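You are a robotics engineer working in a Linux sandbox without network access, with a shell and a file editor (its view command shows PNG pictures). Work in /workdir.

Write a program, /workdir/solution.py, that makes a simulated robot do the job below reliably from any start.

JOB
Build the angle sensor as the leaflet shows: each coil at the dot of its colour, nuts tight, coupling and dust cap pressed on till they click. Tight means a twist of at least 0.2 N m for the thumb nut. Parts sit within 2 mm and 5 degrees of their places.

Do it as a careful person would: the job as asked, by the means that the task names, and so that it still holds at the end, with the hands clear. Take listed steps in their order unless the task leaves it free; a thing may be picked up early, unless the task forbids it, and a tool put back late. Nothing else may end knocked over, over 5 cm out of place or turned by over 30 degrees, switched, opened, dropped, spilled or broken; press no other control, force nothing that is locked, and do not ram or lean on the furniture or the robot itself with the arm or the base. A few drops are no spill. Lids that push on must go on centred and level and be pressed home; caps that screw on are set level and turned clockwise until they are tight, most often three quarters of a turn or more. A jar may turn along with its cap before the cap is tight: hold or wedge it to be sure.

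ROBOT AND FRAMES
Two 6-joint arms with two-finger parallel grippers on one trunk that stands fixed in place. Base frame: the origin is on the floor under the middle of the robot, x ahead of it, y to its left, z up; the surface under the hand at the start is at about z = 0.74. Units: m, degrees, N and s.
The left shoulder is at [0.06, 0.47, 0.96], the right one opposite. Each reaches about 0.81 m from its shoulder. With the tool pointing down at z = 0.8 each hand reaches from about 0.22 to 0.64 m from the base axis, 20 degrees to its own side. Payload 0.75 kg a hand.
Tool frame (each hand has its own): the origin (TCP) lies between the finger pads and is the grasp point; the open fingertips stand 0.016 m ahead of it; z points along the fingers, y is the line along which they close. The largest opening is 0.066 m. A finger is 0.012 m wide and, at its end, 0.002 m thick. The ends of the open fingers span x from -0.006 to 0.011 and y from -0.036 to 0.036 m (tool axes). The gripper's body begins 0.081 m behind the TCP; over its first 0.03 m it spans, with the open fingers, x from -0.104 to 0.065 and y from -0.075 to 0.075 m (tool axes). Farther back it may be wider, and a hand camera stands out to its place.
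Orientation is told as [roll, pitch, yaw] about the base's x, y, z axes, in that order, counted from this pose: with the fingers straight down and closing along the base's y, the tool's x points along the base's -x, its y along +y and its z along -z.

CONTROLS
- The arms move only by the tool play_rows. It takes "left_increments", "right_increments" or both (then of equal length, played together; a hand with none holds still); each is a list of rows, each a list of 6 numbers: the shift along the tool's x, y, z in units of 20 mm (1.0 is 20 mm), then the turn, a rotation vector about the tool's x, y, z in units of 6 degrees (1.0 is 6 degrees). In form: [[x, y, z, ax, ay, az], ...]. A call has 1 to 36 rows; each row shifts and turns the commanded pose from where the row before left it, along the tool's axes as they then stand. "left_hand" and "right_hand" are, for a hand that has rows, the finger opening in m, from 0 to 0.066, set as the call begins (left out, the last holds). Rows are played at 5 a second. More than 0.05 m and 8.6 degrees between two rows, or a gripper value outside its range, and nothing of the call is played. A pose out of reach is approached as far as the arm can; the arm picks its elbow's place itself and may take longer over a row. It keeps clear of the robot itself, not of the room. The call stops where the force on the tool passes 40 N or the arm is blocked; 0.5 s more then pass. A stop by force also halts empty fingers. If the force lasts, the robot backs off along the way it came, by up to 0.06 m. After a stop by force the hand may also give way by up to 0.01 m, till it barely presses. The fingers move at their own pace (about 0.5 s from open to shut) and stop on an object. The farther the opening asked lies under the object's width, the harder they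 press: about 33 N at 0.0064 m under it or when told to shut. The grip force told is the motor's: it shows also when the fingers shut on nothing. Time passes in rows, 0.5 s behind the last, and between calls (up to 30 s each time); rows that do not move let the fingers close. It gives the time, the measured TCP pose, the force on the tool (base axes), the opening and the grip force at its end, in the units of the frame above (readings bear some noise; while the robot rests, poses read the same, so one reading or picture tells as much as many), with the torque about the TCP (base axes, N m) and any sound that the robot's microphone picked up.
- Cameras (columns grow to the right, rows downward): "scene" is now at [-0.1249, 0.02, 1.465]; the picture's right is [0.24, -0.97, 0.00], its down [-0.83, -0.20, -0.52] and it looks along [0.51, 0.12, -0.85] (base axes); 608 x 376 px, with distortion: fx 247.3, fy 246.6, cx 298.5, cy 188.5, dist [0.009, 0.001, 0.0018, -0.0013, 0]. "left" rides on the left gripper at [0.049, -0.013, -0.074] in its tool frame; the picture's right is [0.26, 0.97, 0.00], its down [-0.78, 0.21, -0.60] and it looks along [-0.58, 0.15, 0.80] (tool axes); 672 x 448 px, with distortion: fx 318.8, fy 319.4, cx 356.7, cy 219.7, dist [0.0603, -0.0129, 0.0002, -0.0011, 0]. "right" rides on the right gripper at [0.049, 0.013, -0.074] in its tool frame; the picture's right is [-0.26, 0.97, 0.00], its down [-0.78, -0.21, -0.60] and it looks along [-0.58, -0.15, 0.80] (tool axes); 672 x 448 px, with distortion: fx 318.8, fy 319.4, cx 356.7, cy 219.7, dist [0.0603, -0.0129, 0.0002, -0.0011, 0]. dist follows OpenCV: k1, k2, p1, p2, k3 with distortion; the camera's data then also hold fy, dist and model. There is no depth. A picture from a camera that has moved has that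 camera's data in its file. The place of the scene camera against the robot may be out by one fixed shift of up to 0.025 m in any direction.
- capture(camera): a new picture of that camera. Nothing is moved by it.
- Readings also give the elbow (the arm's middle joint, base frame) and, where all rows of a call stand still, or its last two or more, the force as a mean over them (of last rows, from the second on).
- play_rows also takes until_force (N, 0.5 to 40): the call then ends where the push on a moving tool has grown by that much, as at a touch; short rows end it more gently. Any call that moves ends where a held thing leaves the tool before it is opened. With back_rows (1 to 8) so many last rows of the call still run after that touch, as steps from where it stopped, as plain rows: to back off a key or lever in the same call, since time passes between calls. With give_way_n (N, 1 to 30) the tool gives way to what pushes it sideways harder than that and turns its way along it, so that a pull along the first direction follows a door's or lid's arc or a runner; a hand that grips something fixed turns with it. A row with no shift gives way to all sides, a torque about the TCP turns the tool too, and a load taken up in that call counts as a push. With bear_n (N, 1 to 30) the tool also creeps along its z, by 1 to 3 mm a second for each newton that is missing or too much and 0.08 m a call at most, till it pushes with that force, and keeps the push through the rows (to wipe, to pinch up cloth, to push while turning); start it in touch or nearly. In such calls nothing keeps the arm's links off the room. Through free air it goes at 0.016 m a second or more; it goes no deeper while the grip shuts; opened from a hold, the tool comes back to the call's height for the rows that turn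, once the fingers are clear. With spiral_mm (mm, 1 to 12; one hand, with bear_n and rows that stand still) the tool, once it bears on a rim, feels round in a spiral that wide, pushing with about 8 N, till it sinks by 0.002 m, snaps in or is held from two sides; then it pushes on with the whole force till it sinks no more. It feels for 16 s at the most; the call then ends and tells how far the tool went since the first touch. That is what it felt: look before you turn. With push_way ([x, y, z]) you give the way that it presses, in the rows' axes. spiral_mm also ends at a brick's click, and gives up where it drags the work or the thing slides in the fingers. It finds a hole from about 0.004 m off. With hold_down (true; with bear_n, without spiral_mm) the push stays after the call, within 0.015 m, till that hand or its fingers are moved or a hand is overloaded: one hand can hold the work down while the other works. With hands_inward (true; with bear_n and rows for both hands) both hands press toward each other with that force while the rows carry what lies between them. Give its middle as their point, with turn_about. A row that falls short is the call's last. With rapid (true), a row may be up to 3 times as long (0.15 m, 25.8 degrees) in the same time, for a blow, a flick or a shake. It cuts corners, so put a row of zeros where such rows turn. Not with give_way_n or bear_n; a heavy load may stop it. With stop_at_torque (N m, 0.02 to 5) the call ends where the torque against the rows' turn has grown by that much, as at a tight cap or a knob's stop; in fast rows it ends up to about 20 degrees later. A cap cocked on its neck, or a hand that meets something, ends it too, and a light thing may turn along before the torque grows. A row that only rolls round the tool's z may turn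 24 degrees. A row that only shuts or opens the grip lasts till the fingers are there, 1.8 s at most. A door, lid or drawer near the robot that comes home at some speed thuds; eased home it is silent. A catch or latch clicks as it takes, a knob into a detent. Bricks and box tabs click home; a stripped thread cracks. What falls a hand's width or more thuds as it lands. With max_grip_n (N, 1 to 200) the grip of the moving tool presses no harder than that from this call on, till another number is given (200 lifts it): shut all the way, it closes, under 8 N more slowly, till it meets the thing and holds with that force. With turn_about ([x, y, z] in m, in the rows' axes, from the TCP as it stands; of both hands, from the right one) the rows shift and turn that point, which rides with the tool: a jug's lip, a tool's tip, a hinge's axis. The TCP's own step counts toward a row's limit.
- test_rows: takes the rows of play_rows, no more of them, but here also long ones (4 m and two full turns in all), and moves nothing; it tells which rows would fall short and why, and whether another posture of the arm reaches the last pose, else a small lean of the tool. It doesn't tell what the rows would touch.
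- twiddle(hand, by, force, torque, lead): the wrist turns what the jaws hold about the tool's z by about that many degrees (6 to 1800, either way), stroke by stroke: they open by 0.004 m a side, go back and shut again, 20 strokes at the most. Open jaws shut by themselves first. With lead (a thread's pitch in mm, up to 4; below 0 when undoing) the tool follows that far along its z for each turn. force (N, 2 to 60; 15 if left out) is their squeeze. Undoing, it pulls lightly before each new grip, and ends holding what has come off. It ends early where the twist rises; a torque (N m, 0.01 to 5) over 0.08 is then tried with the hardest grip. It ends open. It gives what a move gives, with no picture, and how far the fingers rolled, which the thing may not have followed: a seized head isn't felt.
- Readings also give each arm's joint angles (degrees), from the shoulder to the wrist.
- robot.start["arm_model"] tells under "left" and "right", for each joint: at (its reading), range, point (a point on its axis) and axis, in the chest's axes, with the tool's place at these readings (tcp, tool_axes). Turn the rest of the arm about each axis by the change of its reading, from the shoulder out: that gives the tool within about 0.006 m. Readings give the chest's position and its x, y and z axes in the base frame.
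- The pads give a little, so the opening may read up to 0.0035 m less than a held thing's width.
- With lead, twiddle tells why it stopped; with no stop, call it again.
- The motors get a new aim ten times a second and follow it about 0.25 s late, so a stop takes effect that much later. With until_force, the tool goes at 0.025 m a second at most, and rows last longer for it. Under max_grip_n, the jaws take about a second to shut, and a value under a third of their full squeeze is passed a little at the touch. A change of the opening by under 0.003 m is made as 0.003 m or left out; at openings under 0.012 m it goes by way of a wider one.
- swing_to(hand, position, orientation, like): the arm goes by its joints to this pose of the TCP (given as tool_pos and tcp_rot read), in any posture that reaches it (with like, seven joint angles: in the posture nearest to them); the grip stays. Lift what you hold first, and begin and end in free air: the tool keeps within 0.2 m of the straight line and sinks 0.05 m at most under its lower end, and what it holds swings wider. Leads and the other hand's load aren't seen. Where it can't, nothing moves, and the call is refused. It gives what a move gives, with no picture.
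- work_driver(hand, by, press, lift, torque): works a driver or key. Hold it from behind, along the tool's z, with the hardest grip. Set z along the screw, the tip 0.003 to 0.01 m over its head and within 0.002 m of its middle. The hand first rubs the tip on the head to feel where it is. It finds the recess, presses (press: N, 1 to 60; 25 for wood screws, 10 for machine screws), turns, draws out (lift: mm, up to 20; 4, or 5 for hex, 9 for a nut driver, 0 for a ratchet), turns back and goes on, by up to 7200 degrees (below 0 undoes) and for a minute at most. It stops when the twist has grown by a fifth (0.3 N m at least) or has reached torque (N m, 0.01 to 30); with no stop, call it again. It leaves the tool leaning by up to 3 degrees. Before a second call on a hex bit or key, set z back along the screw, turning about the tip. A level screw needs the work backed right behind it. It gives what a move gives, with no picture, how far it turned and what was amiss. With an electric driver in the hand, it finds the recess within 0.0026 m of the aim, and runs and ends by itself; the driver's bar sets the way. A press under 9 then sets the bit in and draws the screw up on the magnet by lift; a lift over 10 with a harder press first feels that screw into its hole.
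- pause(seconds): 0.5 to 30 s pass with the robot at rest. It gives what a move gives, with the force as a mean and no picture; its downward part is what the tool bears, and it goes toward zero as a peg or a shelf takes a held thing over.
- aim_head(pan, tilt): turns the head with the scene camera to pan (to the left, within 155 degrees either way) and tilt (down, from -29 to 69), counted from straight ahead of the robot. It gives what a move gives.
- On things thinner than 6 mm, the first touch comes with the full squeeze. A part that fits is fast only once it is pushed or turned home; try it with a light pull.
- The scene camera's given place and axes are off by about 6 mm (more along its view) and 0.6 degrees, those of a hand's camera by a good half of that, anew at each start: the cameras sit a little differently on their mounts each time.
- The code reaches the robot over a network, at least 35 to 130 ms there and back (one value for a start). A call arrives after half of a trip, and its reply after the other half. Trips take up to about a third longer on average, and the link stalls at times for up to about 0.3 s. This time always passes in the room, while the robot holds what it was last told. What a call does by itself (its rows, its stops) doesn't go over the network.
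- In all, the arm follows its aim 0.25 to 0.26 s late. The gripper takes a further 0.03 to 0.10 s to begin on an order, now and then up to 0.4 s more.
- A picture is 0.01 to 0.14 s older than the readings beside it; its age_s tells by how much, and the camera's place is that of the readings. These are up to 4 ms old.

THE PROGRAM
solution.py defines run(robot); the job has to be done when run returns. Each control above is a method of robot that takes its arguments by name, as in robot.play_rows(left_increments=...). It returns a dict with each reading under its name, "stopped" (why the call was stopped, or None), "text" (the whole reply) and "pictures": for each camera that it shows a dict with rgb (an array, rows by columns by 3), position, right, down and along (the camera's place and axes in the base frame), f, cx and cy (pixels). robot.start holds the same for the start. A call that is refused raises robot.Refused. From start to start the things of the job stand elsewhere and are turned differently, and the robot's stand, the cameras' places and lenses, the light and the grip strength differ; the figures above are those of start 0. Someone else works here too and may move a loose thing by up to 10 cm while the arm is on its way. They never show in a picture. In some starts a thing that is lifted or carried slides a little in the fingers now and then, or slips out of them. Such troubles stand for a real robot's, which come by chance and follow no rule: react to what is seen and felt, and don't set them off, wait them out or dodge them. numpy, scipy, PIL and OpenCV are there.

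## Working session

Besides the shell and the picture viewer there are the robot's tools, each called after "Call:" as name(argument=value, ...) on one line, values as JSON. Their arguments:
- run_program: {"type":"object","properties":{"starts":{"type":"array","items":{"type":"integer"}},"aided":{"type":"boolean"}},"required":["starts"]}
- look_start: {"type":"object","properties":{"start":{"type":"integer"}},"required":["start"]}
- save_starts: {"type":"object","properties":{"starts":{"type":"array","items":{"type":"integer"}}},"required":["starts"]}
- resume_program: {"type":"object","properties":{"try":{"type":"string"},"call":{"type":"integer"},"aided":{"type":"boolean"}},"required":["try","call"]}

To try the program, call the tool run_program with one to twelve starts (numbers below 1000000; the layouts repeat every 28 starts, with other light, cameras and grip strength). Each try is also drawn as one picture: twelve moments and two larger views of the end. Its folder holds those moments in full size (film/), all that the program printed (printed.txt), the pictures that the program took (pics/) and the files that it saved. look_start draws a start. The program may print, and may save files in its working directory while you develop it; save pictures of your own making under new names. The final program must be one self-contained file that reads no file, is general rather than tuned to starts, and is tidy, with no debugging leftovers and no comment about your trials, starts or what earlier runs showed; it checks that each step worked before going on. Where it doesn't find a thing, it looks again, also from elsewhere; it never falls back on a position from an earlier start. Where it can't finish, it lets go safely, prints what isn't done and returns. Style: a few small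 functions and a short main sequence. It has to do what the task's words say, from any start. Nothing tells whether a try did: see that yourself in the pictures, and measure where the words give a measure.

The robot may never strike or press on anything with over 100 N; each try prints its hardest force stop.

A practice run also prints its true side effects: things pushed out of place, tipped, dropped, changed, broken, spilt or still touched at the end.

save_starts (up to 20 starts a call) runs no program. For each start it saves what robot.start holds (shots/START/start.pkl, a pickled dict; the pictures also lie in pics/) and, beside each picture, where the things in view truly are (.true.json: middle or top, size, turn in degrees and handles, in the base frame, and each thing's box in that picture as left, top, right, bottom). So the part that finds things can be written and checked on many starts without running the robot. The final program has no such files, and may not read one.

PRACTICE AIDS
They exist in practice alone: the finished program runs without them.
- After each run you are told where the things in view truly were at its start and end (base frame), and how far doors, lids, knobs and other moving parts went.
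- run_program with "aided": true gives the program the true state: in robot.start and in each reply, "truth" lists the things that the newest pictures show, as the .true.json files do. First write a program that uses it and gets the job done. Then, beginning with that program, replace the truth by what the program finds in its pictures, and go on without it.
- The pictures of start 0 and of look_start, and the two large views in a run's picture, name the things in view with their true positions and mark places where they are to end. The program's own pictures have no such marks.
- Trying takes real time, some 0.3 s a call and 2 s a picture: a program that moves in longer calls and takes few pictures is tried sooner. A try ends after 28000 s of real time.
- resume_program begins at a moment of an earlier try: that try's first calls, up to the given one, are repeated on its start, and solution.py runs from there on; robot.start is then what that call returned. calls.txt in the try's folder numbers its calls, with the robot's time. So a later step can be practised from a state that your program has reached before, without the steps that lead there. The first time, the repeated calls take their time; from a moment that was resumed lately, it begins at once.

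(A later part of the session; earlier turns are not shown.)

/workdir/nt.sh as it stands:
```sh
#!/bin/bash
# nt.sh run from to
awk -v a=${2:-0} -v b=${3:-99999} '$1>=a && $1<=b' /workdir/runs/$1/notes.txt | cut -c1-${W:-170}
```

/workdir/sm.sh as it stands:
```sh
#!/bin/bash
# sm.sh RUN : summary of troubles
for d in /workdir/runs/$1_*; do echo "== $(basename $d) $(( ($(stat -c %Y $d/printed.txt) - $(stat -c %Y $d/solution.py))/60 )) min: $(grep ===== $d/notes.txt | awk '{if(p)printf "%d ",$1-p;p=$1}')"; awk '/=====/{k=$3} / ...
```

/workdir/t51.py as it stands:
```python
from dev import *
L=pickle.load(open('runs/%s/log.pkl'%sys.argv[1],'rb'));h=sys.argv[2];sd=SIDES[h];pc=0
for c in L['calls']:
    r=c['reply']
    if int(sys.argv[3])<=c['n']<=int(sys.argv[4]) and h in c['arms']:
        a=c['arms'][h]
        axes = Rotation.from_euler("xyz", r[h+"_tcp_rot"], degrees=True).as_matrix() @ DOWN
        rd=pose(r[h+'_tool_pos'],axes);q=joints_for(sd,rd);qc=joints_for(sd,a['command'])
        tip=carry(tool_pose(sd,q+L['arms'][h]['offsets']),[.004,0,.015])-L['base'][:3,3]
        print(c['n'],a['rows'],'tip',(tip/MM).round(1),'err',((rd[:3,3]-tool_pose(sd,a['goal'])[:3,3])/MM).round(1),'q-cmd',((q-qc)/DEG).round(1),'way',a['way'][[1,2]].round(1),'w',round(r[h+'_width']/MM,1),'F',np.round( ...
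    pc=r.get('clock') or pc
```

Call:
run_program(starts=[10,11,12,13,14,16,26,27,35,43], aided=true)

```text
start 10: the program ran to its end; ended at 1240 s after 776 calls; force stops 0; side effects: none; picture: runs/053_start10/film.png
truly, at the start (base frame, m): coil middle [0.503, 0.372, 0.753], turned -44.0 degrees; coil middle [0.35, 0.477, 0.753], turned 22.0 degrees; coil middle [0.367, 0.277, 0.759], turned -160.0 degrees; coil middle [0.66, 0.177, 0.753], turned -102.0 degrees; coil middle [0.403, 0.369, 0.759], turned 16.0 degrees; coil middle [0.518, 0.438, 0.753], turned 123.0 degrees; ball bearing middle [0.541, -0.053, 0.745], turned 73.0 degrees; ball bearing middle [0.635, 0.067, 0.745], turned 114.0 degrees; magnet shaft middle [0.405, 0.509, 0.779], turned 4.0 degrees; spacer middle [0.538, 0.298, 0.759], turned 153.0 degrees; spacer middle [0.701, 0.148, 0.759], turned -169.0 degrees; spacer middle [0.685, 0.102, 0.759], turned -83.0 degrees; round circuit board middle [0.355, -0.193, 0.761], turned 109.0 degrees; end plate middle [0.591, -0.181, 0.751], turned -78.0 degrees; thumb nut middle [0.353, 0.149, 0.747], turned 148.0 degrees; thumb nut middle [0.402, 0.133, 0.747], turned -79.0 degrees
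truly, at the end (base frame, m): ball bearing middle [0.52, 0.1, 0.82], turned 89.0 degrees; round circuit board middle [0.52, 0.1, 0.811], turned -90.0 degrees; end plate middle [0.52, 0.1, 0.81], turned -90.0 degrees; thumb nut middle [0.58, 0.1, 0.818], turned -31.0 degrees; thumb nut middle [0.49, 0.152, 0.818], turned -157.0 degrees; thumb nut middle [0.49, 0.048, 0.818], turned -76.0 degrees; shaft coupling middle [0.52, 0.1, 0.838], turned 132.0 degrees; dust cap middle [0.475, 0.1, 0.821], turned 9.0 degrees
fitted 19 cpu 102 rss [339, 254]

start 11: the program ran to its end; ended at 1320 s after 717 calls; force stops 0; side effects: none; picture: runs/053_start11/film.png
truly, at the start (base frame, m): coil middle [0.336, 0.385, 0.759], turned 151.0 degrees; coil middle [0.236, 0.393, 0.753], turned -4.0 degrees; coil middle [0.3, 0.3, 0.759], turned -103.0 degrees; coil middle [0.346, 0.288, 0.759], turned -90.0 degrees; coil middle [0.227, 0.336, 0.753], turned -124.0 degrees; coil middle [0.478, 0.442, 0.753], turned -15.0 degrees; ball bearing middle [0.694, 0.384, 0.745], turned -76.0 degrees; ball bearing middle [0.231, 0.091, 0.745], turned 176.0 degrees; magnet shaft middle [0.261, 0.212, 0.779], turned 34.0 degrees; spacer middle [0.355, 0.443, 0.759], turned -165.0 degrees; spacer middle [0.56, 0.165, 0.759], turned -49.0 degrees; spacer middle [0.53, 0.33, 0.765], turned -88.0 degrees; round circuit board middle [0.277, -0.177, 0.763], turned -55.0 degrees; end plate middle [0.554, -0.274, 0.751], turned 93.0 degrees; thumb nut middle [0.24, 0.275, 0.747], turned -125.0 degrees; thumb nut middle [0.283, 0.094, 0.747], turned 28.0 degrees
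truly, at the end (base frame, m): ball bearing middle [0.42, 0.1, 0.82], turned -70.0 degrees; spacer middle [0.389, 0.048, 0.779], turned 141.0 degrees; round circuit board middle [0.42, 0.1, 0.811], turned -90.0 degrees; end plate middle [0.42, 0.1, 0.81], turned -90.0 degrees; thumb nut middle [0.39, 0.152, 0.818], turned 63.0 degrees; thumb nut middle [0.48, 0.1, 0.818], turned -92.0 degrees; thumb nut middle [0.39, 0.048, 0.818], turned 39.0 degrees; shaft coupling middle [0.42, 0.1, 0.838], turned -66.0 degrees; dust cap middle [0.375, 0.1, 0.821], turned 77.0 degrees
fitted 19 cpu 157 rss [338, 253]

start 12: the program ran to its end; ended at 1384 s after 848 calls; force stops 0; side effects: none; picture: runs/053_start12/film.png
truly, at the start (base frame, m): coil middle [0.517, 0.281, 0.753], turned 100.0 degrees; coil middle [0.278, 0.409, 0.753], turned -51.0 degrees; coil middle [0.384, 0.277, 0.759], turned -53.0 degrees; coil middle [0.449, 0.206, 0.753], turned -91.0 degrees; coil middle [0.289, 0.326, 0.753], turned -4.0 degrees; coil middle [0.473, 0.471, 0.753], turned -6.0 degrees; ball bearing middle [0.546, -0.117, 0.745], turned -98.0 degrees; ball bearing middle [0.425, -0.378, 0.745], turned -3.0 degrees; magnet shaft middle [0.635, 0.13, 0.779], turned 143.0 degrees; spacer middle [0.541, 0.189, 0.759], turned -3.0 degrees; spacer middle [0.648, 0.362, 0.759], turned 88.0 degrees; spacer middle [0.362, 0.112, 0.759], turned 57.0 degrees; round circuit board middle [0.401, -0.27, 0.763], turned -174.0 degrees; end plate middle [0.576, -0.334, 0.751], turned 80.0 degrees; thumb nut middle [0.346, 0.17, 0.747], turned -143.0 degrees; thumb nut middle [0.346, 0.055, 0.747], turned 20.0 degrees
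truly, at the end (base frame, m): ball bearing middle [0.47, 0.05, 0.821], turned -60.0 degrees; spacer middle [0.439, -0.002, 0.779], turned -77.0 degrees; spacer middle [0.44, 0.102, 0.779], turned 51.0 degrees; round circuit board middle [0.47, 0.05, 0.811], turned -90.0 degrees; end plate middle [0.47, 0.05, 0.81], turned -90.0 degrees; thumb nut middle [0.53, 0.05, 0.818], turned 70.0 degrees; thumb nut middle [0.44, 0.102, 0.818], turned -63.0 degrees; thumb nut middle [0.44, -0.002, 0.818], turned -179.0 degrees; shaft coupling middle [0.47, 0.05, 0.838], turned -45.0 degrees; dust cap middle [0.425, 0.05, 0.821], turned -12.0 degrees
fitted 19 cpu 115 rss [348, 275]

start 13: the program ran to its end; ended at 1338 s after 873 calls; force stops 0; side effects: none; picture: runs/053_start13/film.png
truly, at the start (base frame, m): coil middle [0.402, 0.198, 0.759], turned -98.0 degrees; coil middle [0.413, 0.442, 0.753], turned -162.0 degrees; coil middle [0.339, 0.253, 0.753], turned 145.0 degrees; coil middle [0.446, 0.188, 0.759], turned -90.0 degrees; coil middle [0.436, 0.275, 0.759], turned -98.0 degrees; coil middle [0.513, 0.43, 0.753], turned -76.0 degrees; ball bearing middle [0.565, 0.202, 0.745], turned -42.0 degrees; ball bearing middle [0.379, -0.177, 0.745], turned -136.0 degrees; magnet shaft middle [0.353, 0.323, 0.779], turned 56.0 degrees; spacer middle [0.561, 0.153, 0.759], turned 129.0 degrees; spacer middle [0.659, 0.34, 0.759], turned 178.0 degrees; spacer middle [0.616, 0.083, 0.759], turned 45.0 degrees; round circuit board middle [0.457, -0.296, 0.763], turned 173.0 degrees; end plate middle [0.641, -0.255, 0.751], turned 96.0 degrees; thumb nut middle [0.349, 0.048, 0.747], turned -45.0 degrees; thumb nut middle [0.401, 0.009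, 0.747], turned -110.0 degrees
truly, at the end (base frame, m): ball bearing middle [0.52, 0.0, 0.82], turned -90.0 degrees; magnet shaft middle [0.52, 0.0, 0.8], turned -15.0 degrees; spacer middle [0.49, 0.051, 0.779], turned 104.0 degrees; round circuit board middle [0.52, 0.0, 0.811], turned -90.0 degrees; end plate middle [0.52, 0.0, 0.81], turned -90.0 degrees; thumb nut middle [0.49, 0.052, 0.818], turned 55.0 degrees; thumb nut middle [0.49, -0.052, 0.818], turned 60.0 degrees; thumb nut middle [0.58, 0.0, 0.818], turned 127.0 degrees; shaft coupling middle [0.52, 0.0, 0.838], turned -29.0 degrees; dust cap middle [0.475, -0.001, 0.821], turned -111.0 degrees
fitted 19 cpu 94 rss [342, 259]

start 14: the program ran to its end; ended at 1295 s after 811 calls; force stops 0; side effects: none; picture: runs/053_start14/film.png
truly, at the start (base frame, m): coil middle [0.485, 0.348, 0.756], turned 24.0 degrees; coil middle [0.496, 0.474, 0.753], turned -171.0 degrees; coil middle [0.428, 0.349, 0.759], turned 1.0 degrees; coil middle [0.518, 0.299, 0.753], turned -63.0 degrees; coil middle [0.429, 0.394, 0.759], turned -138.0 degrees; coil middle [0.498, 0.417, 0.752], turned -99.0 degrees; ball bearing middle [0.344, 0.334, 0.745], turned -147.0 degrees; ball bearing middle [0.604, -0.075, 0.745], turned -96.0 degrees; magnet shaft middle [0.708, 0.268, 0.779], turned -80.0 degrees; spacer middle [0.646, 0.203, 0.759], turned 143.0 degrees; spacer middle [0.566, 0.441, 0.759], turned -82.0 degrees; spacer middle [0.397, 0.225, 0.759], turned 24.0 degrees; round circuit board middle [0.377, -0.154, 0.762], turned 60.0 degrees; end plate middle [0.631, -0.283, 0.751], turned 34.0 degrees; thumb nut middle [0.366, 0.161, 0.747], turned 23.0 degrees; thumb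 nut middle [0.333, 0.052, 0.747], turned -85.0 degrees
truly, at the end (base frame, m): ball bearing middle [0.52, 0.1, 0.821], turned -95.0 degrees; spacer middle [0.49, 0.048, 0.779], turned -154.0 degrees; round circuit board middle [0.52, 0.1, 0.811], turned -90.0 degrees; end plate middle [0.52, 0.1, 0.81], turned -90.0 degrees; thumb nut middle [0.49, 0.152, 0.818], turned 88.0 degrees; thumb nut middle [0.58, 0.1, 0.818], turned -25.0 degrees; thumb nut middle [0.49, 0.048, 0.818], turned 113.0 degrees; shaft coupling middle [0.519, 0.1, 0.838], turned 91.0 degrees; dust cap middle [0.475, 0.101, 0.821], turned -109.0 degrees
fitted 19 cpu 114 rss [334, 251]

start 16: the program ran to its end; ended at 1066 s after 692 calls; force stops 0; side effects: none; picture: runs/053_start16/film.png
truly, at the start (base frame, m): coil middle [0.552, 0.205, 0.753], turned -176.0 degrees; coil middle [0.334, 0.35, 0.753], turned 31.0 degrees; coil middle [0.358, 0.143, 0.753], turned -49.0 degrees; coil middle [0.47, 0.252, 0.759], turned 81.0 degrees; coil middle [0.353, 0.248, 0.757], turned 18.0 degrees; coil middle [0.441, 0.324, 0.759], turned -105.0 degrees; ball bearing middle [0.482, 0.435, 0.745], turned 114.0 degrees; ball bearing middle [0.654, 0.06, 0.745], turned -59.0 degrees; magnet shaft middle [0.579, 0.387, 0.779], turned 24.0 degrees; spacer middle [0.653, 0.117, 0.759], turned 89.0 degrees; spacer middle [0.725, 0.306, 0.759], turned -64.0 degrees; spacer middle [0.555, 0.249, 0.759], turned 150.0 degrees; round circuit board middle [0.491, -0.377, 0.753], turned 71.0 degrees; end plate middle [0.685, -0.288, 0.751], turned -174.0 degrees; thumb nut middle [0.346, 0.069, 0.747], turned -81.0 degrees; thumb nut middle [0.407, 0.07, 0.747],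 turned -177.0 degrees
truly, at the end (base frame, m): coil middle [0.52, 0.01, 0.773], turned -92.0 degrees; coil middle [0.485, 0.07, 0.773], turned 47.0 degrees; coil middle [0.485, 0.03, 0.773], turned -177.0 degrees; ball bearing middle [0.654, 0.06, 0.745], turned -59.0 degrees; magnet shaft middle [0.52, 0.05, 0.8], turned -6.0 degrees; spacer middle [0.49, 0.102, 0.779], turned 48.0 degrees; spacer middle [0.49, -0.002, 0.779], turned -109.0 degrees; round circuit board middle [0.52, 0.05, 0.811], turned -90.0 degrees; end plate middle [0.52, 0.049, 0.811], turned -90.0 degrees; thumb nut middle [0.346, 0.069, 0.747], turned -81.0 degrees; thumb nut middle [0.407, 0.07, 0.747], turned -177.0 degrees; thumb nut middle [0.517, -0.105, 0.747], turned -168.0 degrees; shaft coupling middle [0.349, 0.003, 0.748], turned -122.0 degrees; dust cap middle [0.388, -0.133, 0.747], turned -56.0 degrees; angle sensor housing middle [0.52, 0.05, 0.785], turned -90.0 degrees
TIME UP
fitted 13 cpu 104 rss [342, 240]

start 26: the program ran to its end; ended at 1498 s after 925 calls; force stops 0; side effects: as coupling is still touched; picture: runs/053_start26/film.png
truly, at the start (base frame, m): coil middle [0.393, 0.43, 0.759], turned 97.0 degrees; coil middle [0.44, 0.523, 0.753], turned -130.0 degrees; coil middle [0.357, 0.303, 0.756], turned 54.0 degrees; coil middle [0.433, 0.297, 0.756], turned -22.0 degrees; coil middle [0.346, 0.416, 0.753], turned -14.0 degrees; coil middle [0.582, 0.505, 0.753], turned 25.0 degrees; ball bearing middle [0.696, 0.267, 0.745], turned 179.0 degrees; ball bearing middle [0.656, 0.159, 0.745], turned -27.0 degrees; magnet shaft middle [0.486, 0.365, 0.779], turned 51.0 degrees; spacer middle [0.691, 0.384, 0.759], turned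 101.0 degrees; spacer middle [0.543, 0.295, 0.759], turned 169.0 degrees; spacer middle [0.645, 0.525, 0.759], turned 44.0 degrees; round circuit board middle [0.434, -0.14, 0.763], turned -175.0 degrees; end plate middle [0.627, -0.081, 0.751], turned -88.0 degrees; thumb nut middle [0.395, 0.201, 0.747], turned -138.0 degrees; thumb nut middle [0.392, 0.151, 0.747], turned -163.0 degrees
truly, at the end (base frame, m): ball bearing middle [0.521, 0.15, 0.82], turned 148.0 degrees; magnet shaft middle [0.521, 0.15, 0.8], turned 174.0 degrees; spacer middle [0.49, 0.098, 0.779], turned -6.0 degrees; round circuit board middle [0.52, 0.15, 0.811], turned -90.0 degrees; end plate middle [0.52, 0.15, 0.81], turned -90.0 degrees; thumb nut middle [0.58, 0.15, 0.818], turned 81.0 degrees; thumb nut middle [0.49, 0.098, 0.818], turned 131.0 degrees; thumb nut middle [0.49, 0.202, 0.818], turned 98.0 degrees; shaft coupling middle [0.519, 0.152, 0.848], turned -137.0 degrees; dust cap middle [0.475, 0.15, 0.821], turned -32.0 degrees; angle sensor housing middle [0.52, 0.15, 0.785], turned -90.0 degrees; leaflet middle [0.857, 0.229, 0.873], turned -88.0 degrees
TIME UP
fitted 18 cpu 149 rss [308, 245]

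start 27: the program ran to its end; ended at 1225 s after 797 calls; force stops 0; side effects: none; picture: runs/053_start27/film.png
truly, at the start (base frame, m): coil middle [0.424, 0.245, 0.759], turned -103.0 degrees; coil middle [0.322, 0.369, 0.753], turned -168.0 degrees; coil middle [0.398, 0.163, 0.753], turned -33.0 degrees; coil middle [0.477, 0.193, 0.753], turned -97.0 degrees; coil middle [0.422, 0.335, 0.759], turned -113.0 degrees; coil middle [0.362, 0.426, 0.753], turned -103.0 degrees; ball bearing middle [0.593, 0.407, 0.745], turned -85.0 degrees; ball bearing middle [0.65, 0.102, 0.745], turned 160.0 degrees; magnet shaft middle [0.542, 0.469, 0.779], turned -24.0 degrees; spacer middle [0.566, 0.164, 0.759], turned 115.0 degrees; spacer middle [0.609, 0.184, 0.759], turned -99.0 degrees; spacer middle [0.505, -0.122, 0.759], turned -37.0 degrees; round circuit board middle [0.389, -0.282, 0.763], turned 42.0 degrees; end plate middle [0.596, -0.331, 0.751], turned 178.0 degrees; thumb nut middle [0.377, 0.072, 0.747], turned 77.0 degrees; thumb nut middle [0.312, 0.115, 0.747], turned -103.0 degrees
truly, at the end (base frame, m): ball bearing middle [0.52, 0.05, 0.821], turned -150.0 degrees; spacer middle [0.49, -0.002, 0.779], turned -22.0 degrees; round circuit board middle [0.52, 0.05, 0.811], turned -90.0 degrees; end plate middle [0.52, 0.05, 0.81], turned -90.0 degrees; thumb nut middle [0.58, 0.05, 0.818], turned 132.0 degrees; thumb nut middle [0.49, 0.102, 0.818], turned -49.0 degrees; thumb nut middle [0.49, -0.002, 0.818], turned -135.0 degrees; shaft coupling middle [0.52, 0.05, 0.838], turned -139.0 degrees; dust cap middle [0.475, 0.05, 0.821], turned 118.0 degrees
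fitted 19 cpu 86 rss [327, 240]

start 35: the program ran to its end; ended at 1053 s after 715 calls; force stops 1, the hardest at 49 N; side effects: none; picture: runs/053_start35/film.png
truly, at the start (base frame, m): coil middle [0.465, 0.195, 0.759], turned -116.0 degrees; coil middle [0.477, 0.382, 0.753], turned 130.0 degrees; coil middle [0.353, 0.127, 0.756], turned 117.0 degrees; coil middle [0.421, 0.18, 0.759], turned -90.0 degrees; coil middle [0.415, 0.245, 0.759], turned -59.0 degrees; coil middle [0.577, 0.315, 0.753], turned 133.0 degrees; ball bearing middle [0.541, 0.115, 0.745], turned 173.0 degrees; ball bearing middle [0.648, -0.053, 0.745], turned 66.0 degrees; magnet shaft middle [0.319, 0.247, 0.779], turned -87.0 degrees; spacer middle [0.508, 0.305, 0.759], turned 34.0 degrees; spacer middle [0.579, 0.274, 0.759], turned -105.0 degrees; spacer middle [0.641, 0.043, 0.759], turned 84.0 degrees; round circuit board middle [0.455, -0.439, 0.759], turned 48.0 degrees; end plate middle [0.655, -0.305, 0.751], turned -89.0 degrees; thumb nut middle [0.397, 0.074, 0.747], turned 7.0 degrees; thumb nut middle [0.395, -0.015, 0.747], turned 80.0 degrees
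truly, at the end (base frame, m): coil middle [0.485, -0.03, 0.773], turned -171.0 degrees; coil middle [0.555, -0.03, 0.773], turned 47.0 degrees; coil middle [0.52, -0.01, 0.773], turned -130.0 degrees; coil middle [0.485, -0.07, 0.773], turned -9.0 degrees; ball bearing middle [0.648, -0.053, 0.745], turned 66.0 degrees; magnet shaft middle [0.52, -0.05, 0.801], turned -35.0 degrees; spacer middle [0.489, 0.002, 0.779], turned -121.0 degrees; spacer middle [0.49, -0.102, 0.779], turned 51.0 degrees; round circuit board middle [0.52, -0.051, 0.811], turned -90.0 degrees; end plate middle [0.52, -0.05, 0.811], turned -90.0 degrees; thumb nut middle [0.397, 0.074, 0.747], turned 7.0 degrees; thumb nut middle [0.395, -0.015, 0.747], turned 80.0 degrees; thumb nut middle [0.401, -0.146, 0.747], turned -168.0 degrees; shaft coupling middle [0.336, -0.24, 0.748], turned -10.0 degrees; dust cap middle [0.436, -0.204, 0.747], turned 6.0 degrees; angle sensor housing middle [0.52, -0.05, 0.785], turned -90.0 degrees
TIME UP
fitted 13 cpu 105 rss [351, 259]

start 43: the program ran to its end; ended at 1262 s after 762 calls; force stops 0; side effects: none; picture: runs/053_start43/film.png
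truly, at the start (base frame, m): coil middle [0.446, 0.438, 0.752], turned 98.0 degrees; coil middle [0.329, 0.531, 0.753], turned -27.0 degrees; coil middle [0.291, 0.393, 0.753], turned -104.0 degrees; coil middle [0.339, 0.25, 0.753], turned -98.0 degrees; coil middle [0.317, 0.467, 0.759], turned 65.0 degrees; coil middle [0.426, 0.533, 0.753], turned -112.0 degrees; ball bearing middle [0.626, 0.075, 0.745], turned 127.0 degrees; ball bearing middle [0.377, -0.235, 0.745], turned 115.0 degrees; magnet shaft middle [0.524, 0.338, 0.779], turned -75.0 degrees; spacer middle [0.396, 0.286, 0.746], turned -170.0 degrees; spacer middle [0.459, 0.48, 0.759], turned -123.0 degrees; spacer middle [0.373, 0.111, 0.759], turned 62.0 degrees; round circuit board middle [0.372, -0.164, 0.763], turned 99.0 degrees; end plate middle [0.545, -0.198, 0.751], turned -175.0 degrees; thumb nut middle [0.288, 0.275, 0.747], turned -91.0 degrees; thumb nut middle [0.292, 0.124, 0.747], turned -143.0 degrees
truly, at the end (base frame, m): ball bearing middle [0.47, 0.15, 0.821], turned 45.0 degrees; spacer middle [0.44, 0.098, 0.779], turned 81.0 degrees; round circuit board middle [0.47, 0.151, 0.811], turned -90.0 degrees; end plate middle [0.47, 0.151, 0.81], turned -90.0 degrees; thumb nut middle [0.44, 0.202, 0.818], turned 130.0 degrees; thumb nut middle [0.53, 0.15, 0.818], turned 106.0 degrees; thumb nut middle [0.44, 0.098, 0.818], turned 47.0 degrees; shaft coupling middle [0.47, 0.15, 0.838], turned 23.0 degrees; dust cap middle [0.425, 0.151, 0.821], turned 33.0 degrees; angle sensor housing middle [0.47, 0.15, 0.785], turned -90.0 degrees
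fitted 19 cpu 124 rss [348, 258]
```

```bash
cd /workdir; ./sm.sh 053
```

```text
== 053_start10 83 min: 38 20 24 21 25 24 28 25 24 24 24 30 30 67 103 81 57 20 
== 053_start11 76 min: 40 21 20 22 20 20 21 20 22 24 21 29 33 39 57 73 105 22 
    594 1x 16:  the part slipped out of the fingers
== 053_start12 90 min: 33 24 25 23 23 22 23 28 23 25 24 31 68 50 119 90 75 26 
    406 1x 12:  the fingers did not close on the end plate
    729 1x 16:  the part slipped out of the fingers
== 053_start13 94 min: 35 23 39 30 23 23 26 28 28 30 24 32 53 45 141 83 79 23 
== 053_start14 83 min: 32 24 27 27 32 22 23 24 24 24 25 29 49 67 99 84 64 25 
== 053_start16 40 min: 79 31 29 25 24 22 43 23 22 29 25 64 33 
    97 1x 0:  something is in the way of the fingers
    308 1x 6:  the part slipped out of the fingers
    449 2x 11:  the part slipped out of the fingers
    616 2x 13:  no bearing was found that can be taken
== 053_start26 100 min: 73 32 24 30 24 23 26 24 23 35 29 31 77 45 86 64 76 88 
== 053_start27 84 min: 37 24 23 21 25 23 21 26 23 33 27 33 27 47 114 99 57 24 
== 053_start35 40 min: 59 23 26 43 26 55 27 28 49 33 26 29 35 
    97 2x 0:  something is in the way of the fingers
    295 1x 5:  something is in the way of the fingers
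    631 2x 13:  no bearing was found that can be taken
== 053_start43 77 min: 38 23 25 26 22 25 28 28 22 21 52 33 30 66 71 55 68 20 
    364 1x 10:  something is in the way of the fingers
```

```bash
cd /workdir; export W=120; ./nt.sh 053_start16 80 165 | grep -v -E "found [^b]|press"; python t51.py 053_start16 left 88 100 | cut -c1-140; echo; ./nt.sh 053_start35 80 145 | grep -v -E "found [^b]|press";  python t51.py 053_start35 right 86 112 | cut -c1-140
```

```text
87 found bearing 0.86 [489.8,431.5,746.9] 7
87 found blue coil 0.77 [448.6,320.9,759.5] 1
87 found blue coil 0.73 [364.2,141.4,754.3] 2
87 found bearing 0.54 [656.8,55.7,745.5] 2
87 ===== 0 bearing t 156 cpu 32 rss [270,208]
87 route bearing 1 left 11.83 50.0 4.66 7.1654534
87 route bearing 2 left 10.63 50.0 4.66 1.9701357
90 loose 0.68 0 [2.7,2.1,-1.8,0.6,-1.9,-0.3]
97 !! Trying again: something is in the way of the fingers
99 route bearing 1 left 1.21 15.0 0.07 1.1417426
101 loose 0.81 0 [0.5,-0.3,-2.3,-3.4,-7.0,0.1]
101 route bearing 1 left 1.51 15.0 0.37 1.1417426
103 loose 0.78 0 [0.8,0.5,-0.3,1.6,0.2,-0.2]
108 gripped 30.8 [-0.9,-0.9,-1.0] q3 110.7
110 held 0.71 164 [-0.8,-0.2,1.3,-0.6,-1.6,0.3]
113 held 0.65 164 [-0.1,0.1,0.3,0.2,0.3,-0.1]
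113 sensor 0.57 460 [-0.3,-0.1,-0.7,0.3,-0.2,-0.1]
113   true-mine [-1.1,0.3,1.4] tilt 2 0.2
116 rim 4.42
117  peck 0 [1.0,-0.0] -0.0 dz -1.5
122 sensor 0.75 700 [-0.4,0.3,-0.5,0.5,-0.1,0.0]
122 SEATED? 0.35 167 [0.1,-0.1,0.1,-0.0,-0.0,-0.0] free 0.72 172 [-0.2,0.0,3.2,2.4,3.8,-0.0] true [0.4,-0.3,4.5] 5
138 sensor 0.75 668 [-0.4,0.7,-0.5,0.4,-0.1,0.1]
138 SEATED? 0.46 168 [0.5,-0.3,0.2,0.0,0.1,0.0] free 0.67 169 [-0.2,0.2,1.2,5.2,7.9,0.0] true [0.4,-0.6,2.5] 9
89 20 tip [125.6  31.4  30.2] err [ 9.7 13.4 -2.6] q-cmd [-1.5  1.   0.6 -0.8  0.6  0.9] way [ 1. -1.] w 65.4 F [-10  11   6] dt 4.9 {'hand'
91 4 tip [126.1  16.7   7.8] err [-1.3  2.6  3. ] q-cmd [-0.4 -0.4  2.2  1.6  0.3 -1.5] way [ 1. -1.] w 39.5 F [-16  18  12] dt 1.7 {'ip_n':
92 1 tip [129.7  17.4   6.1] err [2.4 3.2 1.3] q-cmd [-0.5  0.5  0.9  0.3  0.6 -0.5] way [ 1. -1.] w 39.7 F [-5  9  6] dt 0.9 {} 
93 1 tip [130.4  16.7   4.4] err [ 3.   2.6 -0.5] q-cmd [-0.5  0.8  0.1  0.1  0.1  0.3] way [1. 1.] w 39.5 F [1 4 5] dt 0.8 {} 
94 1 tip [128.9  17.9   2.7] err [ 1.6  3.8 -2.1] q-cmd [-0.5  2.5  0.6 -0.7 -0.3  0.9] way [-1.  1.] w 39.7 F [11 -5 -6] dt 0.8 {} 
95 1 tip [128.8  18.2   2.7] err [ 1.5  4.  -2. ] q-cmd [-0.4  2.5  1.3 -1.3  0.1  1.2] way [-1. -1.] w 39.7 F [ 3  3 -4] dt 0.8 {} 
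96 1 tip [129.   17.2   3.7] err [ 1.6  3.  -1.1] q-cmd [-0.5  2.5  1.2 -0.1 -0.  -0.1] way [-1. -1.] w 39.5 F [-2  6 -4] dt 1.0 {} 
97 4 tip [139.5  12.5  -9.8] err [4.7 2.6 3.5] q-cmd [-0.6  0.6  0.6 -0.3 -0.   0.4] way [ 1. -1.] w 39.3 F [-12  15  10] dt 1.4 {} 
98 2 tip [140.   12.5  -9.3] err [0.5 0.  0.5] q-cmd [-0.   1.6  0.5 -0.2  0.2  0.1] way [ 0. -0.] w 39.9 F [4 1 0] dt 1.0 {} 
99 13 tip [128.8  -4.6 118.4] err [-10.9 -16.8  -2.3] q-cmd [1.6 2.9 0.8 0.  0.1 0.3] way [-1. -1.] w 40.3 F [-1  0 -4] dt 3.3 {} 
100 16 tip [-36.7 382.   36.1] err [ 1.6 -3.6 -0.5] q-cmd [ 0.7  1.9  0.1 -0.1 -0.5  0. ] way [-1.  1.] w 65.9 F [ 7 -2 -2] dt 5.6 {'hand': 

88 found bearing 0.86 [540.5,112.9,744.7] 0
88 found bearing 0.79 [647.5,-55.0,744.8] 0
88 found blue coil 0.7 [578.7,311.8,754.6] 2
88 found blue coil 0.57 [351.7,124.8,755.4] 14
88 ===== 0 bearing t 150 cpu 32 rss [275,212]
88 route bearing 1 right 7.9 45.0 3.29 4.610973
88 route bearing 1 right 7.9 45.0 3.29 4.610973
90 loose 0.64 0 [-2.1,-1.2,-0.6,-0.5,1.6,0.1]
97 STOP stopped in row 6 (right hand): the arm was blocked (hand on something outside); the commanded pose is now the 
97 !! Trying again: something is in the way of the fingers
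99 route bearing 1 right 9.63 45.0 5.02 4.610973
99 route bearing 1 right 9.63 45.0 5.02 4.610973
101 loose 0.68 0 [0.7,0.0,-1.3,-0.2,0.3,0.0]
108 STOP stopped in row 4 (right hand): the force on the tool passed its limit at 49 N (the readings are from after the
108 !! Trying again: something is in the way of the fingers
110 route bearing 1 left 3.83 35.0 1.11 2.7143414
110 route bearing 1 left 3.83 35.0 1.11 2.7143414
113 loose 0.72 0 [0.7,-0.8,1.1,-0.8,0.5,0.2]
118 gripped 30.5 [0.1,0.2,-0.5] q3 66.46
120 held 0.67 160 [-0.1,-0.1,-1.0,-0.0,0.5,0.0]
123 held 0.62 160 [0.1,0.1,0.8,-0.0,1.1,0.1]
123 sensor 0.53 417 [0.1,0.1,-0.1,0.1,0.1,0.0]
123   true-mine [-1.2,1.4,1.0] tilt 1 0.9
125 rim 5.49
126  peck 0 [1.4,0.1] -0.0 dz -1.1
131 sensor 0.71 604 [0.2,-0.2,0.4,0.0,0.1,-0.1]
131 SEATED? 0.21 166 [0.0,-0.3,0.1,-0.0,-0.0,-0.0] free 0.62 171 [0.3,-0.7,3.5,2.3,-0.6,39.9] true [-0.2,0.2,4.6] 2
87 5 tip [-178.1 -128.9  174.8] err [ 0.6 -1.3 -1.8] q-cmd [-0.4  1.7  0.7 -0.2 -0.7 -0.8] way [-1.  1.] w 66.0 F [7 6 0] dt 1.8 {'hand': 0.
89 11 tip [109.1  -5.8  30.8] err [-5.7  6.7 -1.6] q-cmd [ 1.   0.7  0.9 -0.9  0.8  1.7] way [ 1. -1.] w 66.0 F [-11  -6   4] dt 13.5 {'hand
91 3 tip [110.8  10.6   9.3] err [-11.4  17.3   4.4] q-cmd [ 1.9  0.1  1.7 -0.1 -1.   0.5] way [ 1. -1.] w 40.8 F [-14  -3   5] dt 1.5 {'ip_
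92 3 tip [110.4  10.7   8.7] err [-11.5  17.3   3.8] q-cmd [ 1.8  0.3  1.1  1.3  0.  -1.2] way [ 1. -1.] w 41.0 F [-14  -3   6] dt 1.1 {} 
93 3 tip [110.8  10.2   7.9] err [-11.1  17.    3.1] q-cmd [1.8 0.5 0.5 0.4 0.8 0.2] way [ 1. -1.] w 41.5 F [-18  -2   6] dt 1.2 {} 
94 3 tip [111.5  10.5   7.4] err [-10.6  17.2   2.5] q-cmd [ 1.8  0.5  0.3  0.3 -0.2  0.1] way [1. 1.] w 41.8 F [-1 12  4] dt 1.2 {} 
95 2 tip [110.3   9.5   5.5] err [-11.5  16.4   0.7] q-cmd [ 1.8  0.8  0.2  0.4  1.1 -0.1] way [ 1. -1.] w 41.8 F [-17   2   7] dt 0.9 {} 
96 2 tip [111.1   9.4   6.3] err [-10.9  16.2   1.4] q-cmd [1.8 2.5 0.  0.2 0.6 0.3] way [-1.  1.] w 42.5 F [ 4 20 -4] dt 1.0 {} 
97 6 tip [115.2  14.  -10.8] err [-12.7  16.2   2.8] q-cmd [ 1.7  0.1  1.3  1.2  0.4 -0.8] way [ 1. -1.] w 40.0 F [10  8 -4] dt 1.8 {} stopp
98 2 tip [119.1  16.1   2.7] err [ 3.5  2.  13.4] q-cmd [ 0.   0.5  0.6 -0.8  0.1  0.7] way [-0.  0.] w 40.0 F [ 9  6 -5] dt 1.0 {} 
99 12 tip [121.2  17.3 149.3] err [ 1.4  0.8 26.3] q-cmd [-0.1  0.2  1.6 -0.5 -0.5  0.5] way [-1. -1.] w 40.0 F [-1 -1 -4] dt 3.0 {} 
100 5 tip [115.  -14.6  39.7] err [ 2.1 -1.1  7. ] q-cmd [-0.1 -0.2  0.7  1.9 -0.  -1.8] way [1. 1.] w 66.0 F [0 1 6] dt 3.3 {'hand': 0.066}
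102 4 tip [121.  -12.4   1.1] err [-0.5 -4.6 -3.7] q-cmd [-0.5  0.4  1.8 -0.1  0.  -0. ] way [ 1. -1.] w 40.0 F [-12 -10   4] dt 1.6 {'ip_n'
103 1 tip [121.6 -12.8   1.7] err [ 0.1 -4.7 -3.1] q-cmd [-0.4  0.6  1.2 -1.5  0.8  0.9] way [ 1. -1.] w 39.8 F [-16 -13   6] dt 0.7 {} 
104 1 tip [123.  -11.3   2.8] err [ 1.5 -3.5 -2. ] q-cmd [-0.5  0.7  1.   0.2  0.8 -0.6] way [ 1. -1.] w 39.5 F [-17 -14   7] dt 0.9 {} 
105 1 tip [125.  -10.6   5. ] err [ 3.3 -3.   0.1] q-cmd [-0.6  2.5  0.4  0.2 -0.4 -0.3] way [-1.  1.] w 39.8 F [13  7 -6] dt 0.8 {} 
106 1 tip [124.1 -11.5   5.2] err [ 2.4 -3.8  0.3] q-cmd [-0.5  2.3  1.4 -0.2 -0.3  0.4] way [-1. -1.] w 39.8 F [ 1 -2 -5] dt 0.7 {} 
107 1 tip [124.3 -11.    5.5] err [ 2.7 -3.3  0.6] q-cmd [-0.6  0.6  1.   0.2  0.  -0.4] way [ 1. -1.] w 39.5 F [-12 -10   4] dt 0.8 {} 
108 5 tip [126.5 -10.8   5.2] err [-1.3 -7.6 18.8] q-cmd [-0.7 -2.9  4.1  0.7  1.2 -2.1] way [ 1. -1.] w 39.8 F [-2 -3  5] dt 1.2 {} stopped
109 2 tip [130.   -8.6  18.1] err [ 3.   1.7 12.7] q-cmd [-0.1  0.3  1.7  0.7 -1.5 -0. ] way [0. 0.] w 40.0 F [13  9 -4] dt 1.0 {} 
110 10 tip [131.7  -8.1 137.5] err [ 1.2  0.2 19.1] q-cmd [ 0.2  0.5  2.2 -0.  -1.2  0.7] way [-1. -1.] w 40.0 F [ 0  0 -4] dt 2.5 {} 
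111 19 tip [-242.  -408.6  243.9] err [ 1.4 -0.5 -1.1] q-cmd [ 0.   0.5  0.6  0.1 -0.9 -0.7] way [-1.  1.] w 40.0 F [5 0 2] dt 6.7 {} 
```

```bash
cd /workdir; export W=110; grep ===== runs/053_start26/notes.txt | cut -d' ' -f1,3,4 | tr '\n' ';'; echo; ./nt.sh 053_start26 80 165 | grep -v -E "found|sensor"; ./nt.sh 053_start26 828 930 | grep -v -E "found|sensor"
```

```text
81 0 bearing;154 1 yellow;186 2 red;210 3 blue;240 4 blue;264 5 red;287 6 yellow;313 7 magnet;337 8 spacer;360 9 spacer;395 10 spacer;424 11 circuit;455 12 end;532 13 bearing;577 14 thumb;663 15 thumb;727 16 thumb;803 17 dust;891 18 coupling;
81 ===== 0 bearing t 142 cpu 36 rss [261,173]
81 route bearing 1 left 3.26 30.0 1.29 1.9630418
84 loose 0.61 0 [-0.3,0.4,0.2,0.7,-0.1,-0.0]
93 gripped 30.7 [-0.3,0.3,0.3] q3 45.76
95 held 0.58 163 [-1.1,0.4,0.1,0.1,0.5,-0.1]
98 held 0.54 165 [0.1,-0.0,1.3,0.2,1.7,-0.2]
98   true-mine [-0.9,0.7,1.4] tilt 1 1.7
101 rim 4.96
102  peck 0 [0.4,2.6] 0.0 dz -0.3
103  peck 1 [0.2,-0.1] 0.0 dz -0.9
104  peck 2 [-0.2,-0.2] -0.0 dz -1.1
109 SEATED? 0.21 166 [-0.3,-0.2,-0.1,0.3,-0.0,0.0] free 0.58 170 [-0.6,0.1,2.7,4.6,3.0,-0.0] true [-1.0,1.5,5.
114 press 4 [0.3,-0.4,5.1]  l 0.33 4
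115 press 8 [0.4,-0.2,4.9]  l 0.33 4
116 press 12 [1.0,-0.2,4.6]  l 0.33 4
117 press 16 [1.5,-0.8,3.2]  l 0.33 4
118 press 20 [1.6,-0.7,3.3]  l 0.33 4
119 press 24 [1.6,-0.7,3.3]  l 0.33 4
120 press 28 [1.5,-0.5,3.3]  l 0.33 4
121 press 32 [1.5,-0.4,3.3]  l 0.33 4
122 press 35 [1.6,-0.2,3.3]  l 0.33 4
127 SEATED? 0.45 170 [0.4,-0.1,0.0,0.0,0.1,-0.0] free 0.61 169 [-0.4,0.4,0.6,6.1,6.9,0.0] true [-0.3,-0.0,4.2]
132 press 4 [2.1,-0.9,6.1]  l 0.28 4
133 press 8 [2.2,-0.9,5.8]  l 0.28 4
134 press 12 [2.2,-0.6,5.6]  l 0.28 4
135 press 16 [2.3,-0.6,5.6]  l 0.28 4
136 press 20 [2.3,-0.4,5.6]  l 0.28 4
137 press 24 [1.0,-0.1,0.2]  l 0.28 4
138 press 28 [1.4,-0.2,-0.1]  l 0.28 4
145 press 4 [-0.2,0.3,2.9]  l 0.3 4
146 press 8 [-0.7,0.8,0.3]  l 0.3 4
147 press 12 [-0.5,0.9,0.1]  l 0.3 4
148 press 16 [-0.4,1.0,0.1]  l 0.3 4
149 press 20 [-0.4,1.1,-0.0]  l 0.3 4
150 press 24 [-0.4,1.1,0.1]  l 0.3 4
154 SEATED? 0.67 166 [-0.2,0.4,-0.1,-0.0,-0.0,-0.0] free 0.69 165 [-0.0,-0.1,-1.1,-1.9,0.3,-0.1] true [0.8,-0.
154 ===== 1 yellow coil t 261 cpu 44 rss [279,200]
154 route yellow coil 1 left 0.31 15.0 0.03 0.27985477
156 loose 0.77 0 [-6.8,3.2,0.9,20.2,-4.0,-142.2]
156 route yellow coil 1 left 0.32 15.0 0.04 0.27985477
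158 loose 0.71 0 [2.8,0.1,-0.9,-0.4,-4.6,0.1]
165 gripped 23.0 [-1.5,-1.2,-1.0] q3 122.11
828  peck 4 [1.0,0.6] 0.0 dz -8.9
828 bear 10 [0.0,0.0,1.1] 
829 bear 15 [0.0,0.2,-0.4] snap
834 SEATED? 0.62 73 [-0.3,-0.1,0.1,0.2,-0.0,0.0] free 0.8 73 [0.4,0.4,0.4,2.9,-3.6,0.2] true None None
837 press 4 [0.4,0.8,0.7] snap l 0.34 0
838 press 8 [0.5,0.9,0.6] snap l 0.34 0
839 press 12 [0.6,1.0,0.6] snap l 0.34 0
840 press 16 [0.6,1.1,0.6] snap l 0.34 0
841 press 20 [0.6,1.2,0.7] snap l 0.34 0
842 press 24 [0.7,1.3,0.7] snap l 0.34 0
843 press 28 [0.8,1.3,0.6] snap l 0.34 0
844 press 32 [0.8,1.5,0.6] snap l 0.34 0
845 press 35 [0.9,1.5,0.6] snap l 0.34 0
851 press 4 [0.1,0.3,0.6] snap l 0.34 0
852 press 8 [0.2,0.4,0.5] snap l 0.34 0
853 press 12 [0.3,0.4,0.6] snap l 0.34 0
854 press 16 [0.3,0.5,0.6] snap l 0.34 0
855 press 20 [0.3,0.7,0.5] snap l 0.34 0
856 press 24 [0.4,0.7,0.6] snap l 0.34 0
857 press 28 [0.7,0.7,0.5] snap l 0.34 0
861 SEATED? 0.67 73 [-0.3,-0.2,0.0,0.2,-0.1,0.0] free 0.86 72 [0.2,0.2,-0.2,2.4,-3.8,-0.2] true None None
864 press 4 [-0.1,0.3,0.6] snap l 0.34 0
865 press 8 [0.0,0.3,0.4] snap l 0.34 0
866 press 12 [0.1,0.4,0.4] snap l 0.34 0
867 press 16 [0.1,0.5,0.5] snap l 0.34 0
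868 press 20 [0.1,0.6,0.5] snap l 0.34 0
869 press 24 [0.2,0.7,0.5] snap l 0.34 0
870 press 28 [0.4,1.0,0.5] snap l 0.34 0
878 press 4 [-0.2,0.5,0.6] snap l 0.34 0
879 press 8 [0.0,0.6,0.5] snap l 0.34 0
880 press 12 [-0.1,0.7,0.6] snap l 0.34 0
881 press 16 [0.0,0.7,0.6] snap l 0.34 0
882 press 20 [-0.0,0.8,0.6] snap l 0.34 0
883 press 24 [-0.0,0.8,0.6] snap l 0.34 0
884 press 28 [0.1,0.9,0.6] snap l 0.34 0
885 press 32 [0.1,1.0,0.6] snap l 0.34 0
886 press 35 [-0.1,1.3,0.5] snap l 0.34 0
891 SEATED? 0.68 72 [-0.3,-0.2,0.1,0.2,-0.1,0.0] free 0.87 72 [0.2,0.2,0.2,2.3,-3.0,0.1] true None None
891 ===== 18 coupling t 1431 cpu 146 rss [306,243]
891 route coupling 1 left 0.19 5.0 0.1 0.098531544
893 loose 0.94 0 [-1.0,-0.1,-0.5,-0.4,1.3,0.3]
897 gripped 22.7 [-0.2,-0.5,0.4] q3 65.76
899 held 0.82 50 [-1.0,0.4,1.4,-0.2,-0.8,0.0]
902 held 0.73 49 [-0.0,0.1,0.8,-0.2,3.0,0.0]
906  peck 0 [0.2,-0.8] 0.0 dz -1.0
907  peck 1 [-0.9,-0.0] -0.0 dz -1.1
908  peck 2 [0.3,-0.3] -0.0 dz -1.2
909  peck 3 [0.9,-0.4] -0.0 dz -1.1
910  peck 4 [-1.5,0.1] 0.0 dz -1.2
911  peck 5 [0.2,-0.4] -0.0 dz -1.3
913 held 0.72 49 [-0.2,0.2,-0.0,-0.4,-0.3,0.1]
918  peck 6 [-1.3,2.4] -0.0 dz -1.6
919  peck 7 [-0.9,2.7] 0.0 dz -1.7
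920  peck 8 [2.5,1.4] 0.0 dz -1.8
921  peck 9 [-1.3,2.1] 0.0 dz -1.8
922  peck 10 [1.2,-1.7] 0.0 dz -1.5
923  peck 11 [0.5,0.8] -0.0 dz -2.1
923 bear 10 [0.0,0.0,7.9] 
924 bear 15 [0.1,0.2,8.0] 
925 bear 20 [-0.3,0.9,7.7] 
```

```bash
cd /workdir; for d in runs/050_* runs/053_*; do awk '/===== 17/{f=1} f' $d/notes.txt | grep -E "=====|peck|bear |true-mine" | cut -d' ' -f2- | sed -E 's/===== (1[78]).*/\n  \1/; s/ *peck [0-9]+ (\S+) \S+ dz/ \1/; s/bear ([0-9]+) \[.*,(.*)\]/B\1:\2/; s/ *true-mine (\S+).*/ T\1/' | tr -d '\n' | sed "s/^/${d##*start}/; s/  18/\n    18/" | cut -c1-420; echo; done | grep .
```

```text
2  17 [0.8,-0.4] -9.0B10:1.0 B15:0.5 B20:0.3 B24:-0.7 snap
    18 [0.4,0.6] -2.4B10:7.6 B15:5.3 B20:4.9 B24:0.4 snap
3  17 [-0.3,-0.3] -7.4B10:2.6 B15:0.5 B20:0.2 B24:-0.8 snap
    18 [0.9,0.0] -3.4B10:6.6 B15:4.4 B20:3.7 B24:3.1 B28:-1.9 snap
5  17 [-0.1,0.7] -0.6 [-0.0,-0.3] -8.7B10:1.3 B15:0.6 B20:-0.5 snap
    18 [0.3,-0.1] -3.8B10:6.2 B15:4.5 B20:3.3 B24:-1.1 snap
6  17 [-0.2,-0.0] -7.9B10:2.1 B15:0.2 snap
    18 [-0.8,0.5] -0.9 [0.8,-0.5] -3.7B10:6.3 B15:3.7 B20:2.5 B24:-1.8 snap
8  17 [0.4,-0.4] -8.6B10:1.4 B15:0.3 B20:0.1 B24:-0.6 snap
    18 [0.2,-1.2] -1.2 [0.1,-0.5] -4.0B10:6.0 B15:3.2 B20:2.7 B24:-1.6 snap
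9  17 [-1.5,-0.2] -0.5 [-1.4,0.6] -0.5 [-0.7,0.3] -0.6 [-0.2,0.7] -0.5 [-2.3,-0.9] -0.8 [-0.1,-1.3] -9.1B10:0.9 B15:0.8 B20:0.4 B24:-0.4 snap
    18 [-0.3,0.6] -4.2B10:5.8 B15:4.3 B20:3.8 B24:-0.6 snap
10  17 [-0.3,0.1] -3.9B10:6.1 B15:1.3 B20:-0.3 snap
    18 [0.2,-0.6] -0.7 [-0.3,0.2] -0.6 [-0.6,0.3] -0.7 [0.1,-0.3] -3.9B10:6.1 B15:4.2 B20:3.4 B24:-1.2 snap
11  17 [0.2,1.0] -7.0B10:3.0 B15:0.1 B20:-1.1 snap
    18 [-0.2,0.3] -3.6B10:6.4 B15:4.4 B20:3.6 B24:-1.1 snap
12  17 [0.1,0.4] -8.4B10:1.6 B15:0.7 B20:-0.4 snap
    18 [-0.8,0.5] -2.8B10:7.2 B15:5.1 B20:4.3 B24:-0.3 snap
13  17 [-0.1,0.4] -8.2B10:1.8 B15:0.8 B20:0.7 B24:-0.2 snap
    18 [-0.8,-0.1] -3.2B10:6.8 B15:5.9 B20:5.5 B24:0.7 snap
14  17 [-0.1,0.5] -6.6B10:3.4 B15:0.6 B20:0.5 B24:0.4 B28:-0.2 snap
    18 [-0.2,0.0] -0.2 [-1.2,-0.2] -0.1 [-1.0,-0.1] -0.2 [0.3,1.1] -0.4 [-1.3,1.3] -0.3 [1.1,-0.4] -4.6B10:5.4 B15:4.4 B20:3.3 B24:-1.3 snap
26  17 [-1.6,-1.2] -0.5 [0.5,-0.3] -0.4 [0.1,-0.0] -0.6 [1.2,-0.5] -0.3 [1.0,0.6] -8.9B10:1.1 B15:-0.4 snap
    18 [0.2,-0.8] -1.0 [-0.9,-0.0] -1.1 [0.3,-0.3] -1.2 [0.9,-0.4] -1.1 [-1.5,0.1] -1.2 [0.2,-0.4] -1.3 [-1.3,2.4] -1.6 [-0.9,2.7] -1.7 [2.5,1.4] -1.8 [-1.3,2.1] -1.8 [1.2,-1.7] -1.5 [0.5,0.8] -2.1B10:7.9 B15:8.0 B20:7.7 
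27  17 [-0.5,0.3] -8.1B10:1.9 B15:0.9 B20:-0.0 snap
    18 [0.4,0.4] -3.4B10:6.6 B15:5.3 B20:3.8 B24:-0.8 snap
43  17 [0.3,-0.2] -5.2B10:4.8 B15:0.5 B20:-0.8 snap
    18 [0.0,0.7] -0.4 [-0.3,-0.7] -3.2B10:6.8 B15:5.1 B20:3.8 B24:-0.9 snap
```

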